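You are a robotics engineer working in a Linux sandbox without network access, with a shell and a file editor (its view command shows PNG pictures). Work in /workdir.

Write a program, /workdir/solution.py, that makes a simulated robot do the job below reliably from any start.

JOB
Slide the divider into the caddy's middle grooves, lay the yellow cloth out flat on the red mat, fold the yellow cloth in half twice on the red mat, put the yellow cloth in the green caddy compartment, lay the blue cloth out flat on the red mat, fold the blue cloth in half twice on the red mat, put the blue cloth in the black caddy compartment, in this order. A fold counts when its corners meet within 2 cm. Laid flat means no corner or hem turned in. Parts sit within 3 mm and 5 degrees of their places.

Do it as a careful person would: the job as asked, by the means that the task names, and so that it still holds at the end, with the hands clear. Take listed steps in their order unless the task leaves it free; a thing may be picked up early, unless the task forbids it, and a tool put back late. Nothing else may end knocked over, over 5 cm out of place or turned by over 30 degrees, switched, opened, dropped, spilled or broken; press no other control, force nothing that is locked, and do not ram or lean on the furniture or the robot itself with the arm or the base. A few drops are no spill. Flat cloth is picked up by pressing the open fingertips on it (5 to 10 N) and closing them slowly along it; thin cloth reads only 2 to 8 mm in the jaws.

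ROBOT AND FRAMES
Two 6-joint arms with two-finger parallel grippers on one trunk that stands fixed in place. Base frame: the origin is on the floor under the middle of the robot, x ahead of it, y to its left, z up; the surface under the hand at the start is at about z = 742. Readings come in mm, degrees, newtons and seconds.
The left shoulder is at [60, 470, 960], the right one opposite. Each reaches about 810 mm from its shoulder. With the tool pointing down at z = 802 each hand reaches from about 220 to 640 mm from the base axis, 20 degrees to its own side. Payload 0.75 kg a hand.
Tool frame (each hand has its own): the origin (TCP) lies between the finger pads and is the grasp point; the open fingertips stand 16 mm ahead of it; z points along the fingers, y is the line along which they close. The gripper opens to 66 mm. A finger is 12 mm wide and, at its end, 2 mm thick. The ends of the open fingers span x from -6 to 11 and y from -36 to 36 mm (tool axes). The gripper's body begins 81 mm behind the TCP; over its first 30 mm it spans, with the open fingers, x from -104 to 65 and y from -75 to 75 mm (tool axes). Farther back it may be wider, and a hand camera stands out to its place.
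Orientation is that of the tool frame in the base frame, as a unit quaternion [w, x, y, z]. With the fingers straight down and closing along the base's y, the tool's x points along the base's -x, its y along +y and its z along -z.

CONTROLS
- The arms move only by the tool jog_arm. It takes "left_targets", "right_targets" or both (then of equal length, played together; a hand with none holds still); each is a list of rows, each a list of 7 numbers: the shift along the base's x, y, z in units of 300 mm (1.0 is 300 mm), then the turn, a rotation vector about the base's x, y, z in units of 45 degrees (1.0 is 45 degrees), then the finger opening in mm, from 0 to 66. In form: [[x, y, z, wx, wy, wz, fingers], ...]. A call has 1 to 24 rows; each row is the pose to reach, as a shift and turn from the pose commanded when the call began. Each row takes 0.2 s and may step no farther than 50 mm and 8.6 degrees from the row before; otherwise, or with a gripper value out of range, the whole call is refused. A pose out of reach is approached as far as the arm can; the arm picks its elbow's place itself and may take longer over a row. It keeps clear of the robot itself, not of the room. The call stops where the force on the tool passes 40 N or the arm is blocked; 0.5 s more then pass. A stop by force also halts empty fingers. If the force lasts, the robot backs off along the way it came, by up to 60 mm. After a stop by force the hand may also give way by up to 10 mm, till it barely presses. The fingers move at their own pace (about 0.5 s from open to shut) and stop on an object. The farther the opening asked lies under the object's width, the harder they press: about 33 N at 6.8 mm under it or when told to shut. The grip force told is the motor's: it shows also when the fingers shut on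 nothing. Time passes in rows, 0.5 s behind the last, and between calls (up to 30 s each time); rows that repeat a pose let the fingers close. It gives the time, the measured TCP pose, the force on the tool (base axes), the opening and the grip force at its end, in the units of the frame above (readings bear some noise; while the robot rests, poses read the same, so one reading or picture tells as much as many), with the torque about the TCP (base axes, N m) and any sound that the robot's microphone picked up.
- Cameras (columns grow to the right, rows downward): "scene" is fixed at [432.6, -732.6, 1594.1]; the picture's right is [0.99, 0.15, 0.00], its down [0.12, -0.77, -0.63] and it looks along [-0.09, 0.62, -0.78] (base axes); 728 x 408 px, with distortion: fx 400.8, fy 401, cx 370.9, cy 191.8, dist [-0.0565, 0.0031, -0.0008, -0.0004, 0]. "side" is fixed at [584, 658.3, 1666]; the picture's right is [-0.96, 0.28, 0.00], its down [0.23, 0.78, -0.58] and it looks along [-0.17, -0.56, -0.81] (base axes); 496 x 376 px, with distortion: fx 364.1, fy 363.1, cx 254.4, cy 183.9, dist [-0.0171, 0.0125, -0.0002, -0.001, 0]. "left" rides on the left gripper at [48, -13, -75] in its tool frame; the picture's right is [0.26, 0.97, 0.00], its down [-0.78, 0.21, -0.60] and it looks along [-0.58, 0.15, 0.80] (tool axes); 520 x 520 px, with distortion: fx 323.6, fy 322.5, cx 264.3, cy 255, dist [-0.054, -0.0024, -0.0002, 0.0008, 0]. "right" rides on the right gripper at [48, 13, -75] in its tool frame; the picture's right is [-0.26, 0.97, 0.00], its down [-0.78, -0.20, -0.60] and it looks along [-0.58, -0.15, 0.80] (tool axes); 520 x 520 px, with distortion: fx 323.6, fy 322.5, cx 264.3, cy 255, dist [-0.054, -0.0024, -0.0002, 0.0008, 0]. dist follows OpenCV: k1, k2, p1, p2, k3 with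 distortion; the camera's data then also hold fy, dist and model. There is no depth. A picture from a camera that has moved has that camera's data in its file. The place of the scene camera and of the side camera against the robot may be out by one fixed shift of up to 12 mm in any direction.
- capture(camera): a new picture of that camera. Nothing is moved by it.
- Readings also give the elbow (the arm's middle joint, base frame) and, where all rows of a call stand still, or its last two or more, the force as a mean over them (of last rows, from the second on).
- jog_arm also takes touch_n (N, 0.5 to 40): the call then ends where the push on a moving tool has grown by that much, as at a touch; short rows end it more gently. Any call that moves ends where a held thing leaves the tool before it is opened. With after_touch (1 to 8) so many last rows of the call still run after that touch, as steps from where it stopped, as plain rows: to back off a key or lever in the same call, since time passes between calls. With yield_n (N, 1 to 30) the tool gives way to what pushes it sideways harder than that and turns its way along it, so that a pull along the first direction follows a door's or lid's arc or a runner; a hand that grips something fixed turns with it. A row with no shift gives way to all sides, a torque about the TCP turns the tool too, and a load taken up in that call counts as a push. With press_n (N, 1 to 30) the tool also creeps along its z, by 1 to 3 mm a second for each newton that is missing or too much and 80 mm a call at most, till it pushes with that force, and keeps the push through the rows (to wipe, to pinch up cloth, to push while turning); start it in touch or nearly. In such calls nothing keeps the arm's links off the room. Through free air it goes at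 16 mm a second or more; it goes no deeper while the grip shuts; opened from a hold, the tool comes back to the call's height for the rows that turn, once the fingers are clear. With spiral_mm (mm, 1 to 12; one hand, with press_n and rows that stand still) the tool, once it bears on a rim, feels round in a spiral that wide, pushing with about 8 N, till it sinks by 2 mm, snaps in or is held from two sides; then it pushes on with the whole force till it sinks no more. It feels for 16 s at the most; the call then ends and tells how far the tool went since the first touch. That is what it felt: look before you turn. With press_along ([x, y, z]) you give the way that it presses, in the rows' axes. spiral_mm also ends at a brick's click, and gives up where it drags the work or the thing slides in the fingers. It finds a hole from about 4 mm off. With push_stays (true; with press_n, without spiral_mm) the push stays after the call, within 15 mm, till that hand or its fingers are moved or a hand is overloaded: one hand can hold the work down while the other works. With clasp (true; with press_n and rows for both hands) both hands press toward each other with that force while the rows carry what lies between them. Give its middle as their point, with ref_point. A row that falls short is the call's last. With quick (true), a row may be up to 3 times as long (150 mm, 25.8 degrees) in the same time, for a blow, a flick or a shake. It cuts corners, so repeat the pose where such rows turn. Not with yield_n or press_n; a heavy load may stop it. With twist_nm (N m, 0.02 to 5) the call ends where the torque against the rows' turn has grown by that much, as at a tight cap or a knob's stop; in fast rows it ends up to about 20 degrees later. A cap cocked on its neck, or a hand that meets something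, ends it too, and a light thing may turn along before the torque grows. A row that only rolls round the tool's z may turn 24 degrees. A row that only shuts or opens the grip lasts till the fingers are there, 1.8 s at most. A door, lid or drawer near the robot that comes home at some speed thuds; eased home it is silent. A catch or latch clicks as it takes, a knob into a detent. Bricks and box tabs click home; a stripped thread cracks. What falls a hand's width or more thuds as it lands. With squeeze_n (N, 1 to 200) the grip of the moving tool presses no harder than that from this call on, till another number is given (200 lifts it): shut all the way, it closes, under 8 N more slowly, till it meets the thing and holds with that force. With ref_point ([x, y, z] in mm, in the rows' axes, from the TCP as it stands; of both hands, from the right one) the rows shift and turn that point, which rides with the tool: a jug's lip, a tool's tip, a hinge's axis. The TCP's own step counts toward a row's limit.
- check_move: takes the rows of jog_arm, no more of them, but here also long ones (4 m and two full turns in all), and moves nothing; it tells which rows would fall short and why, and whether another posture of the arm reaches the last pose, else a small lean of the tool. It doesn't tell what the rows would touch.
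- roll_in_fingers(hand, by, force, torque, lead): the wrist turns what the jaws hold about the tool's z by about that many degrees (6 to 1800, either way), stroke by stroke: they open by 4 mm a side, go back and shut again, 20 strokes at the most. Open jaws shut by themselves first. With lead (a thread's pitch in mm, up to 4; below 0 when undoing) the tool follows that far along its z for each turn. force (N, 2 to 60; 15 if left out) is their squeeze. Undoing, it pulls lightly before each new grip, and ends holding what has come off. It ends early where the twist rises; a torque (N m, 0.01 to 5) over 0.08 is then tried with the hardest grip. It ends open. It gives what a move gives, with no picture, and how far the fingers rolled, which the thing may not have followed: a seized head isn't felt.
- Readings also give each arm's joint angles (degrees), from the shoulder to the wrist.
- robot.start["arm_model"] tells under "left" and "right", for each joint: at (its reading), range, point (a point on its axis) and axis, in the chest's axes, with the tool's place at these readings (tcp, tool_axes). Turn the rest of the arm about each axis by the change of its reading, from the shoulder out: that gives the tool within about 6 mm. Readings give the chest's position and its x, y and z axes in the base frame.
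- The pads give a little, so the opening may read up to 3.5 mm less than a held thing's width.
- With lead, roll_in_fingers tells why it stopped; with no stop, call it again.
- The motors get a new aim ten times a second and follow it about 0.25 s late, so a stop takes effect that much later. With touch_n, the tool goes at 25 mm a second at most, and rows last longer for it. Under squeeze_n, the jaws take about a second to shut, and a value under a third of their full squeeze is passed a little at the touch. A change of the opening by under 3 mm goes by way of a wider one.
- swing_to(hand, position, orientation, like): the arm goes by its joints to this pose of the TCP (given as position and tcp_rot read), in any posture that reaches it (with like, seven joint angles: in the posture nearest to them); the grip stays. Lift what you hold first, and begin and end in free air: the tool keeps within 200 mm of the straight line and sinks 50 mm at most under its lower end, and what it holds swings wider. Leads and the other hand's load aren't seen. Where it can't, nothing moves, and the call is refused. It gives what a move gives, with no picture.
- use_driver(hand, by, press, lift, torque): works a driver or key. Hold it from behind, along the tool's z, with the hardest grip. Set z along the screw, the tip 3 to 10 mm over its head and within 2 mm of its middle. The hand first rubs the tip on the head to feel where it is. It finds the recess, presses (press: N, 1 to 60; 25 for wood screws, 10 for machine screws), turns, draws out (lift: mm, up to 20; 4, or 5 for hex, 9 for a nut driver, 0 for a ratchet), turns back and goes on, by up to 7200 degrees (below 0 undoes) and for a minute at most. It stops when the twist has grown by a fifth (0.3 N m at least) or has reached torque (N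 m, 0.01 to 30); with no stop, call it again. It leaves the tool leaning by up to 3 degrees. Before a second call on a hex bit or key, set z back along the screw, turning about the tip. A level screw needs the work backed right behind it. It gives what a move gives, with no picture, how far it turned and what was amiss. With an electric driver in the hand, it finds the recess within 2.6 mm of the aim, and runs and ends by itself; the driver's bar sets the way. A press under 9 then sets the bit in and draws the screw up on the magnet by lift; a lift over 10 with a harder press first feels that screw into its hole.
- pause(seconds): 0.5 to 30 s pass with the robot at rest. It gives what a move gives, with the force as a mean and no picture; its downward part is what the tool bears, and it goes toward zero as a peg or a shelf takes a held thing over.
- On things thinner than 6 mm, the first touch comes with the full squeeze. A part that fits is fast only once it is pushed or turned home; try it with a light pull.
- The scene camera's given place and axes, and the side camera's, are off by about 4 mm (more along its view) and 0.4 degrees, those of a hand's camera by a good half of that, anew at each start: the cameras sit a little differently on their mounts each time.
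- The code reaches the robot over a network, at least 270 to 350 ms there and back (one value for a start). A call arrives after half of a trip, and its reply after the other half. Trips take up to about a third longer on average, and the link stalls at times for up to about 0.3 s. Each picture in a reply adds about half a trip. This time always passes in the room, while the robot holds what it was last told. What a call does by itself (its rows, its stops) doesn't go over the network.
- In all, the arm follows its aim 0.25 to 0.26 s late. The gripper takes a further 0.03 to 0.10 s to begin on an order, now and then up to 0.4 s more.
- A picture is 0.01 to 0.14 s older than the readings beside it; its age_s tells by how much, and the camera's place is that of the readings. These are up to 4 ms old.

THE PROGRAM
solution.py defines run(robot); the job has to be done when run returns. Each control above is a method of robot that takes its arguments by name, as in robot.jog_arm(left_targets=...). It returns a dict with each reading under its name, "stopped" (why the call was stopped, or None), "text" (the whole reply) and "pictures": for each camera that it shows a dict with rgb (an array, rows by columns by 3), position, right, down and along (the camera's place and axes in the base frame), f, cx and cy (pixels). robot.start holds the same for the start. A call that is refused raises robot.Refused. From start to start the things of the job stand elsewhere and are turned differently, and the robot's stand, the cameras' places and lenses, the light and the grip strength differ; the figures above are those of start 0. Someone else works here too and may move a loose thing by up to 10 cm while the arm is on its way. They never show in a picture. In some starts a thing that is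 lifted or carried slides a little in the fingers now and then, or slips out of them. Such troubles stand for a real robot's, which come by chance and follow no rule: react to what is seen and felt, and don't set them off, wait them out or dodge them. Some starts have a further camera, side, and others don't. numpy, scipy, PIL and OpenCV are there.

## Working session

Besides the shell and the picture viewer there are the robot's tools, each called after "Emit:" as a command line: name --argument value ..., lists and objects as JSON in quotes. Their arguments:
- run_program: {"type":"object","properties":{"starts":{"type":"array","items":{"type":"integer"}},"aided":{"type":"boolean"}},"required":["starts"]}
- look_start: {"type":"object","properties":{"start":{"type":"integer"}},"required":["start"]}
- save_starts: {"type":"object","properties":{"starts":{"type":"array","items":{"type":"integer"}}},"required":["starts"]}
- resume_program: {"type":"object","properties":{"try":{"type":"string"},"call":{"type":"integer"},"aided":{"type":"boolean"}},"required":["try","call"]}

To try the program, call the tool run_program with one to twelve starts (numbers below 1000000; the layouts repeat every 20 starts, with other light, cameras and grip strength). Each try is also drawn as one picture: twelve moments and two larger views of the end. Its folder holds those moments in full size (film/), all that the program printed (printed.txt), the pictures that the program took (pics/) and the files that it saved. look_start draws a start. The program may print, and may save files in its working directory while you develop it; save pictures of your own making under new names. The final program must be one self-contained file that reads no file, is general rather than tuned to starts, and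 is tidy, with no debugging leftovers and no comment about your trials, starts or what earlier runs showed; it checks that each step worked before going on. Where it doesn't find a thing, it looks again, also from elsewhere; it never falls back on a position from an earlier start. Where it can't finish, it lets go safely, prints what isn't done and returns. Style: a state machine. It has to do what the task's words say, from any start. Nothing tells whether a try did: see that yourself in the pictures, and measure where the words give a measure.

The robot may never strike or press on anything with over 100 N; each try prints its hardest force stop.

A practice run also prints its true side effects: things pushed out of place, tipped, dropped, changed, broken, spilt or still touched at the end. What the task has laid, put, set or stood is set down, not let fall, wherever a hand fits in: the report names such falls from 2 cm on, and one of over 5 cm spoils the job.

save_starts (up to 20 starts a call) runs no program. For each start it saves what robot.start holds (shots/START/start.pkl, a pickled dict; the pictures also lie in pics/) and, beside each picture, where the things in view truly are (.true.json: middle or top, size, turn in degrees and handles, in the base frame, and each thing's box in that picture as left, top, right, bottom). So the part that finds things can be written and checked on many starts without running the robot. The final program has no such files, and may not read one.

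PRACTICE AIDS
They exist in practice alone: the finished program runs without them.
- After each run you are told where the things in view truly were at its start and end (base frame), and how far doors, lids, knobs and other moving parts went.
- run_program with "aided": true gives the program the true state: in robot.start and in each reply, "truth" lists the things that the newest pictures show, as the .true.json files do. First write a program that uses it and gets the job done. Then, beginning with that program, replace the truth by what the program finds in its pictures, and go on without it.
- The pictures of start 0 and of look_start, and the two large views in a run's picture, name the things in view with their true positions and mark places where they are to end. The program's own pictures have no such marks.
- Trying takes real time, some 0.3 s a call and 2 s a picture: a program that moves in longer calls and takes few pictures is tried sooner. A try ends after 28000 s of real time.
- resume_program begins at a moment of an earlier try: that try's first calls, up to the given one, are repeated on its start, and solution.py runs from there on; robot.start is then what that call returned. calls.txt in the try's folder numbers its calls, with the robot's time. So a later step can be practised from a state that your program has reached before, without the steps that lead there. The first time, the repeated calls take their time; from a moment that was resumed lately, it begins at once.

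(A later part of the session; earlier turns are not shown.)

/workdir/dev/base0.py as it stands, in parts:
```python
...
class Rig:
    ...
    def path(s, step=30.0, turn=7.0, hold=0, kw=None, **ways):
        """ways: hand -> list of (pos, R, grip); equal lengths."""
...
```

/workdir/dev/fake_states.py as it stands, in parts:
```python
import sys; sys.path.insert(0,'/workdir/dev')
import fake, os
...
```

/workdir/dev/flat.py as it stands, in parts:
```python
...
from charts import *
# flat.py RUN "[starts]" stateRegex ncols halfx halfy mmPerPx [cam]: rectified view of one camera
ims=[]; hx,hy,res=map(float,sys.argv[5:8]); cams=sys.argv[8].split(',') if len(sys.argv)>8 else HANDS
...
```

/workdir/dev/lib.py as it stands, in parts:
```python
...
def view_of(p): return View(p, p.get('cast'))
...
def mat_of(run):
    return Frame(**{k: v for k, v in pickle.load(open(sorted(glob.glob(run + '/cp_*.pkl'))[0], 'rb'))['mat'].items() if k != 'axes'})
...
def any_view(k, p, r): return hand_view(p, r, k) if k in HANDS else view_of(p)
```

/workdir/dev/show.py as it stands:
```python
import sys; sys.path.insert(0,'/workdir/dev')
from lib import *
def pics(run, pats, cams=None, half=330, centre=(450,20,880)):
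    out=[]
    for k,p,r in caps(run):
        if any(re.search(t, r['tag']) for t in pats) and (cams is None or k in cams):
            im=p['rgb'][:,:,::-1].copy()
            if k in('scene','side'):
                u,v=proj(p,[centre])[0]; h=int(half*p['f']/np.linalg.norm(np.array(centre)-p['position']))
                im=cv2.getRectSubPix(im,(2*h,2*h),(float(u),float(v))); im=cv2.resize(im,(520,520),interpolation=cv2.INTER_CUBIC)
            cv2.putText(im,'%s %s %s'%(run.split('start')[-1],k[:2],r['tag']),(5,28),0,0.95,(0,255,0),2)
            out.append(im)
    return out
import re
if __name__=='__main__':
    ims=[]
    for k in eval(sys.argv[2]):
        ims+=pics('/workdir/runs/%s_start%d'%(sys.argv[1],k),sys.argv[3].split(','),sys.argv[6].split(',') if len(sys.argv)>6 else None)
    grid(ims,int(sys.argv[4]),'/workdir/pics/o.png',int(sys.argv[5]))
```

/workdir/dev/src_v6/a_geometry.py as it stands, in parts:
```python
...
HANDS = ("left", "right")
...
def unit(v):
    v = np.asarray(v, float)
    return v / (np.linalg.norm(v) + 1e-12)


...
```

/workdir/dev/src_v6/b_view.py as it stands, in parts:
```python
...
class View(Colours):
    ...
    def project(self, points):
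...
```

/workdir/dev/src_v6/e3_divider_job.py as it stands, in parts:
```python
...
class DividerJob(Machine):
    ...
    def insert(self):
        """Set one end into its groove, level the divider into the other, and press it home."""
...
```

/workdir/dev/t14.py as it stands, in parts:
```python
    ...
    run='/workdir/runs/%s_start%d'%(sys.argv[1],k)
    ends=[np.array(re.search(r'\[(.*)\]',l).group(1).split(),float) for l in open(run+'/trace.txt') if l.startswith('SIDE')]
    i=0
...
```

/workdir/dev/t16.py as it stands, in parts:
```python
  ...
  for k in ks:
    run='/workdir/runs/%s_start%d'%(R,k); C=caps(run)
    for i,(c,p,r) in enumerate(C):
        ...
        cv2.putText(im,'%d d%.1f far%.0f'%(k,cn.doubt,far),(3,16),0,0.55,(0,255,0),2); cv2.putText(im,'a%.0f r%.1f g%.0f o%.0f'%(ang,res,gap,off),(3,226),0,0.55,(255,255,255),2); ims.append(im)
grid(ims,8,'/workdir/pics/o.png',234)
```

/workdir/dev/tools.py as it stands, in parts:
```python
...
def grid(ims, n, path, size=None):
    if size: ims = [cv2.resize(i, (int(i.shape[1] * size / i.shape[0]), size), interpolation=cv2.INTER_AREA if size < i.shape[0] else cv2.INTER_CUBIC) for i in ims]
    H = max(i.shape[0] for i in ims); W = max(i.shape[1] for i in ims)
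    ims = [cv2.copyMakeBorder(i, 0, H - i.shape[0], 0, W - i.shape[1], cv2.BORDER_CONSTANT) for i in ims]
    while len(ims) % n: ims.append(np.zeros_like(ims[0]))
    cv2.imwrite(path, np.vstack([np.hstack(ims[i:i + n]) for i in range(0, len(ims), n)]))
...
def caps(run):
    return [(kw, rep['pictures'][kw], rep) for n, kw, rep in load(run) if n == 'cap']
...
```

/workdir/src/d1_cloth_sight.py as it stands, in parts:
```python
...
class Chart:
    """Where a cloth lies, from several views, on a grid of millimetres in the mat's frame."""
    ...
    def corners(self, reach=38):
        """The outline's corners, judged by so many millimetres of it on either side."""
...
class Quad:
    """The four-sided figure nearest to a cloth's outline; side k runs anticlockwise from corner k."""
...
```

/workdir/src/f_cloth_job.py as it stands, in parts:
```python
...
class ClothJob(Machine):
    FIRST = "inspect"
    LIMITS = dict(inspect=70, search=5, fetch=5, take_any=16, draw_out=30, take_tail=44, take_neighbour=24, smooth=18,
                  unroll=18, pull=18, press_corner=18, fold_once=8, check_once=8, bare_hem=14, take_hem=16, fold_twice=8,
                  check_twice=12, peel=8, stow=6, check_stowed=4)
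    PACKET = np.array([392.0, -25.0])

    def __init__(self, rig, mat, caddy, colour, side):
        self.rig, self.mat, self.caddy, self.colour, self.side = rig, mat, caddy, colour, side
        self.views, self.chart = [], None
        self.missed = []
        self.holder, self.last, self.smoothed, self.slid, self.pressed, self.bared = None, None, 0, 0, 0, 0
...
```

```bash
cd /workdir/dev && cat > t17.py <<'E'
import sys; sys.path.insert(0,'/workdir/dev')
from lib import *
import re
# t17.py RUN "[starts]": the worst corner in the inspections before and after press_corner
ims=[]
for k in eval(sys.argv[2]):
    run='/workdir/runs/%s_start%d'%(sys.argv[1],k); C=caps(run)
    S=[l.split()[1] for l in open(run+'/trace.txt') if l.startswith('==')]
    idx=[i for i,s in enumerate(S) if 'press_corner' in s]
    if not idx: continue
    sts=[S[idx[0]-1],S[min(idx[-1]+1,len(S)-1)] if any(r['tag'].startswith(S[min(idx[-1]+1,len(S)-1)]+' ') for c,p,r in C) else S[idx[-1]-1]]
    for st in sts:
        top=[(c,p,r) for c,p,r in C if r['tag'].startswith(st+' ') and c in HANDS]
        if not top: continue
        ch=Chart(mat_of(run),'yellow' if st[0]=='y' else 'blue',[any_view(*e) for e in top]); q=Quad(ch); tip=q.corners[q.missing.argmax()]
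        tip=tip+15*unit(ch.middle-tip)
        for c,p,r in top:
            v=view_of(p); g=np.stack(np.meshgrid(np.arange(40,-40,-0.25),np.arange(40,-40,-0.25),indexing='ij'),-1)+tip
            px=v.project(np.c_[g.reshape(-1,2),np.full(g.size//2,744)]).astype(np.float32).reshape(*g.shape[:2],2)
            im=cv2.remap(p['rgb'][:,:,::-1].copy(),px,None,cv2.INTER_CUBIC); im=(255*(im/255.)**0.8).astype(np.uint8)
            cv2.line(im,(10,310),(90,310),(255,255,255),2); cv2.putText(im,'%d %s %s c%d'%(k,st[2:],c[0],q.missing.argmax()),(5,20),0,0.6,(0,255,0),2); ims.append(im)
grid(ims,4,'/workdir/pics/o.png',300)
E
rm -f ../pics/o.png; python3 t17.py 026 "[180,185,187,188,189,191]"
```

```text
(no output)
```

View /workdir/pics/o.png

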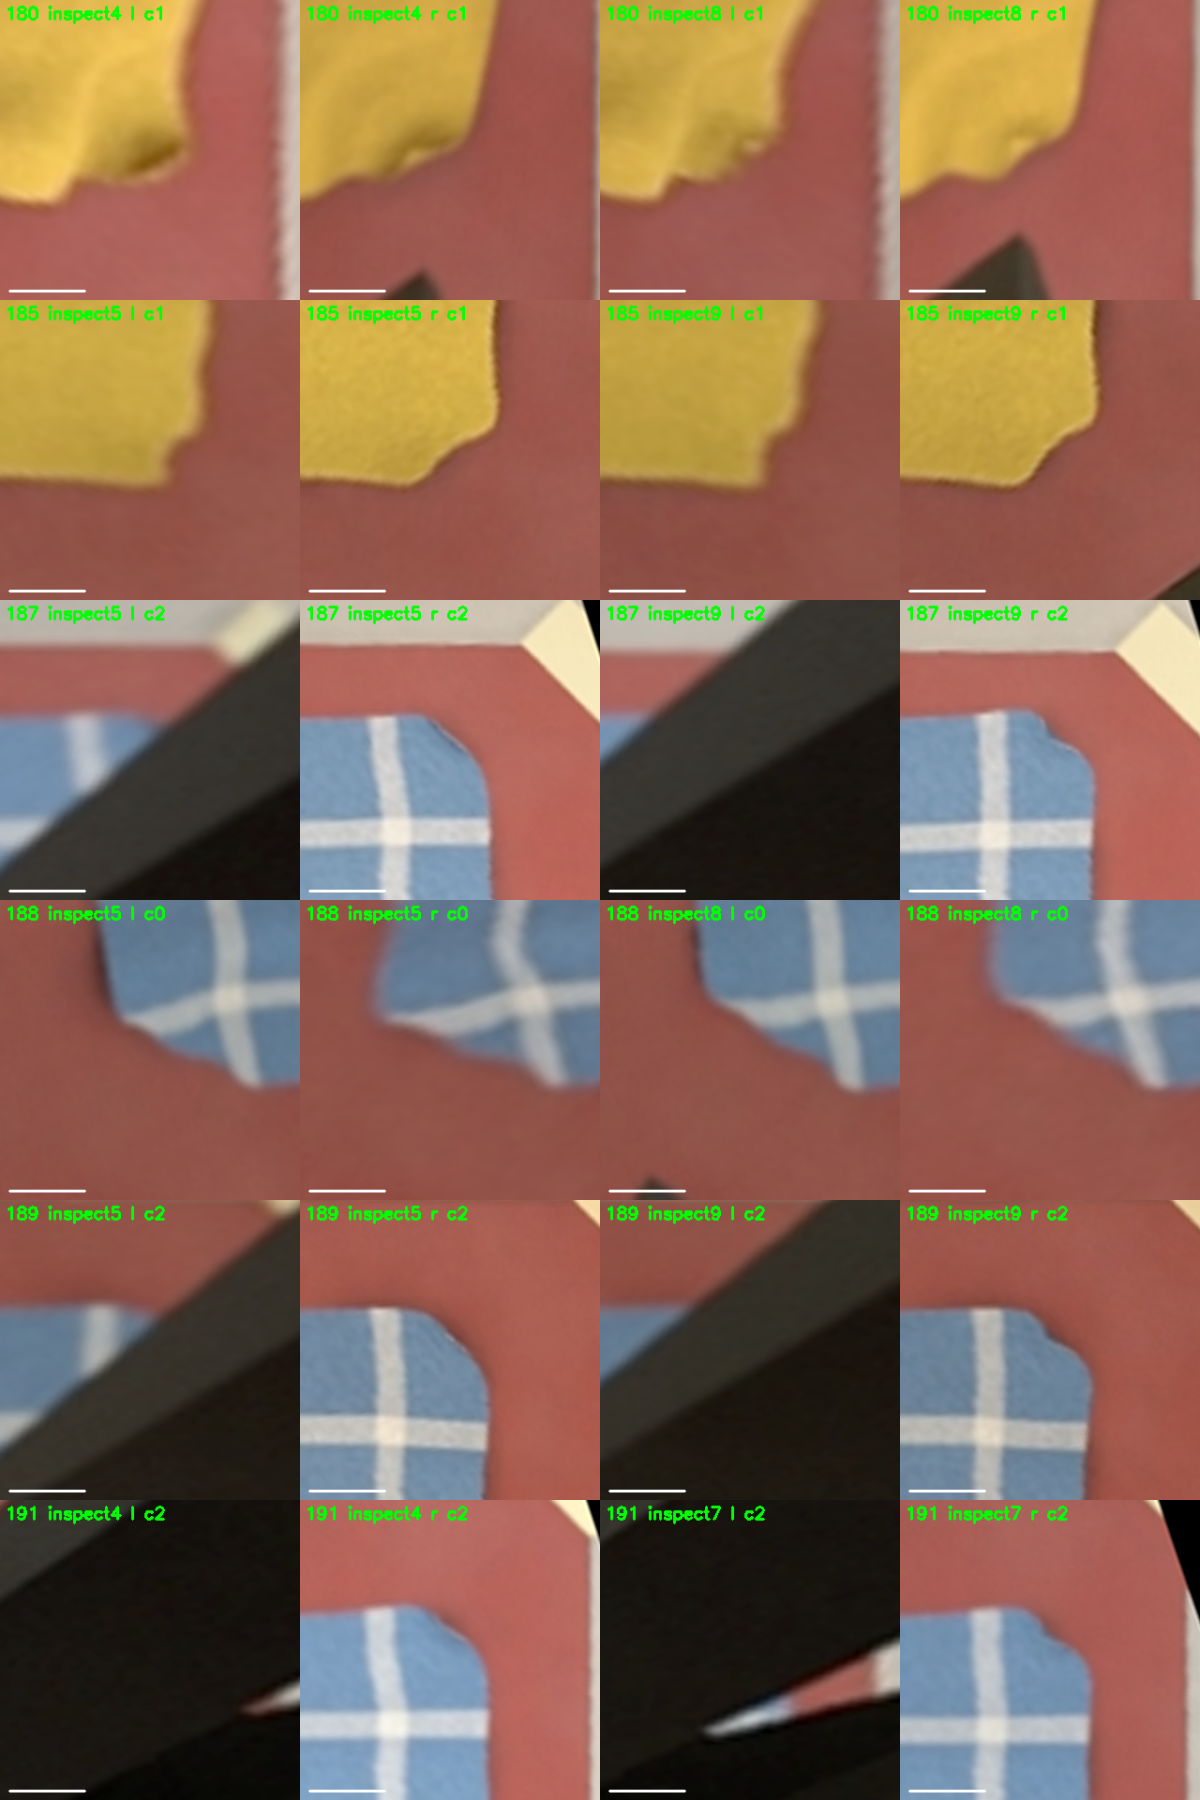

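```bash
cd /workdir; ls dev; cat dev/t12.py
```

```text
an1.py
an2.py
an3.py
an4.py
an5.py
an6.py
an7.py
base0.py
build.sh
cal.pkl
charts.py
charts2.py
cloth1.py
cloth2.py
common.py
corner_zoom.py
dv1.py
dv2.py
dv3.py
dv4.py
dv5.py
e1.py
e10.py
e11.py
e12.py
e13.py
e14.py
e15.py
e16.py
e17.py
e18.py
e19.py
e2.py
e20.py
e21.py
e3.py
e4.py
e5.py
e6.py
e7.py
e8.py
e9.py
ears.py
fake.py
fake_states.py
finger_left.npy
finger_right.npy
flat.py
flow.py
fm.py
fold1.py
fr1.py
hook.py
lib.py
lock
nb.py
pin1.py
pin2.py
show.py
src_v1
src_v2
src_v3
src_v4
src_v5
src_v6
t1.py
t10.py
t11.py
t12.py
t13.py
t14.py
t15.py
t16.py
t17.py
t2.py
t3.py
t4.py
t5.py
t6.py
t7.py
t8.py
t9.py
tails.py
tools.py
watch.py
zoom.py
import sys; sys.path.insert(0,'/workdir/dev')
from charts import *
ims=[]
for k in [147,150,151,153,146,148,152,154]:
    run='/workdir/runs/023_start%d'%k; C=caps(run); mat=mat_of(run)
    col='yellow' if k<150 else 'blue'; st=col[0]
    once=[hand_view(p,r,c) for c,p,r in C if r['tag'].startswith(st+':check_once1 ')]
    close=[hand_view(p,r,c) for c,p,r in C if r['tag'].startswith(st+':take_hem1 look')][:1]
    c,p,r=[x for x in C if x[2]['tag'].startswith(st+':take_hem1 ') and 'shut' in x[2]['tag']][0]
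    h=[Folded(Chart(mat,col,v)).middles[1] for v in (once,close,once+close)]
    v=view_of(p); rd=r['reading']; raw=View(dict(p,**p['raw']))
    R=v.axes.T@raw.axes; pos=v.position+R@(np.array(rd['right_position'])-raw.position); M=R@qmat(rd['right_tcp_rot'])
    err=pickle.load(open(run+'/cp_start.pkl','rb'))['arms']['right']['errors']
    pos=pos-M@err[9:12]
    print(k,np.round(h,1)[:,1],'tip',(pos+M@FINGERTIP).round(1),'seat',err[9:].round(1))
    for view in (close[0],v):
        g=np.stack(np.meshgrid(np.arange(30,-30,-0.2),np.arange(45,-45,-0.2),indexing='ij'),-1)[...,::-1]+h[2]
        pts=np.concatenate([g,np.full((*g.shape[:2],1),743.)],-1)
        px=view.project(pts.reshape(-1,3)).astype(np.float32).reshape(*pts.shape[:2],2)
        im=np.clip(cv2.remap(view.rgb,px,None,cv2.INTER_CUBIC)[...,::-1]*1.3,0,255).astype(np.uint8).copy()
        P=lambda xy:(int((45-(xy[0]-h[2][0]))/0.2),int((30-(xy[1]-h[2][1]))/0.2))
        cv2.line(im,(0,150),(450,150),(0,255,0),1)
        for x in (-6,11): cv2.drawMarker(im,P((pos+M@[x,0,16])[:2]),(255,255,0),0,14,1)
        cv2.putText(im,str(k),(5,20),0,0.7,(0,255,0),2); ims.append(im)
grid(ims,4,'/workdir/pics/o.png')
```

```bash
cd /workdir/dev && rm -f ../pics/o.png && python3 show.py 026 "[184,185,186]" "take_hem1,fold_twice1,check_twice1 check" 6 330 right,left,scene; grep -h PINCH ../runs/026_start18[456]/trace.txt | grep -E "fold|hem"
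```

```text
PINCH y:fold_once1 True [('left', 7.1, 18.2, [4.1, -3.8, 1.9]), ('right', 2.0, 24.5, [2.5, -0.6, -0.8])]
PINCH y:fold_once1 True [('left', 1.8, 32.9, [3.9, -0.6, -0.2])]
PINCH y:take_hem1 True [('right', 2.0, 22.8, [6.3, 4.7, -0.3])]
PINCH y:take_hem2 True [('right', 1.2, 33.1, [3.3, 3.5, -0.3])]
PINCH y:fold_twice1 True [('left', 1.3, 30.9, [-0.7, -3.4, -0.3])]
PINCH y:fold_once1 True [('left', 1.8, 31.7, [2.8, -1.1, 0.3]), ('right', 1.8, 29.0, [-0.7, 1.5, -0.6])]
PINCH y:take_hem1 False [('right', 0.1, 25.1, [-6.8, 1.0, -1.8])]
PINCH y:take_hem1 True [('right', 1.6, 31.4, [4.4, 9.6, -0.3])]
PINCH b:fold_once1 False [('left', 0.0, 25.7, [-99.4, 267.7, 255.8]), ('right', 2.0, 33.1, [-5.3, 12.1, 0.8])]
PINCH b:fold_once1 True [('left', 1.6, 33.5, [1.2, -4.4, -0.2])]
PINCH b:take_hem1 True [('right', 1.5, 25.2, [4.3, 3.5, -0.3])]
PINCH b:fold_twice1 True [('left', 2.3, 32.7, [0.2, 0.6, 1.1])]
```

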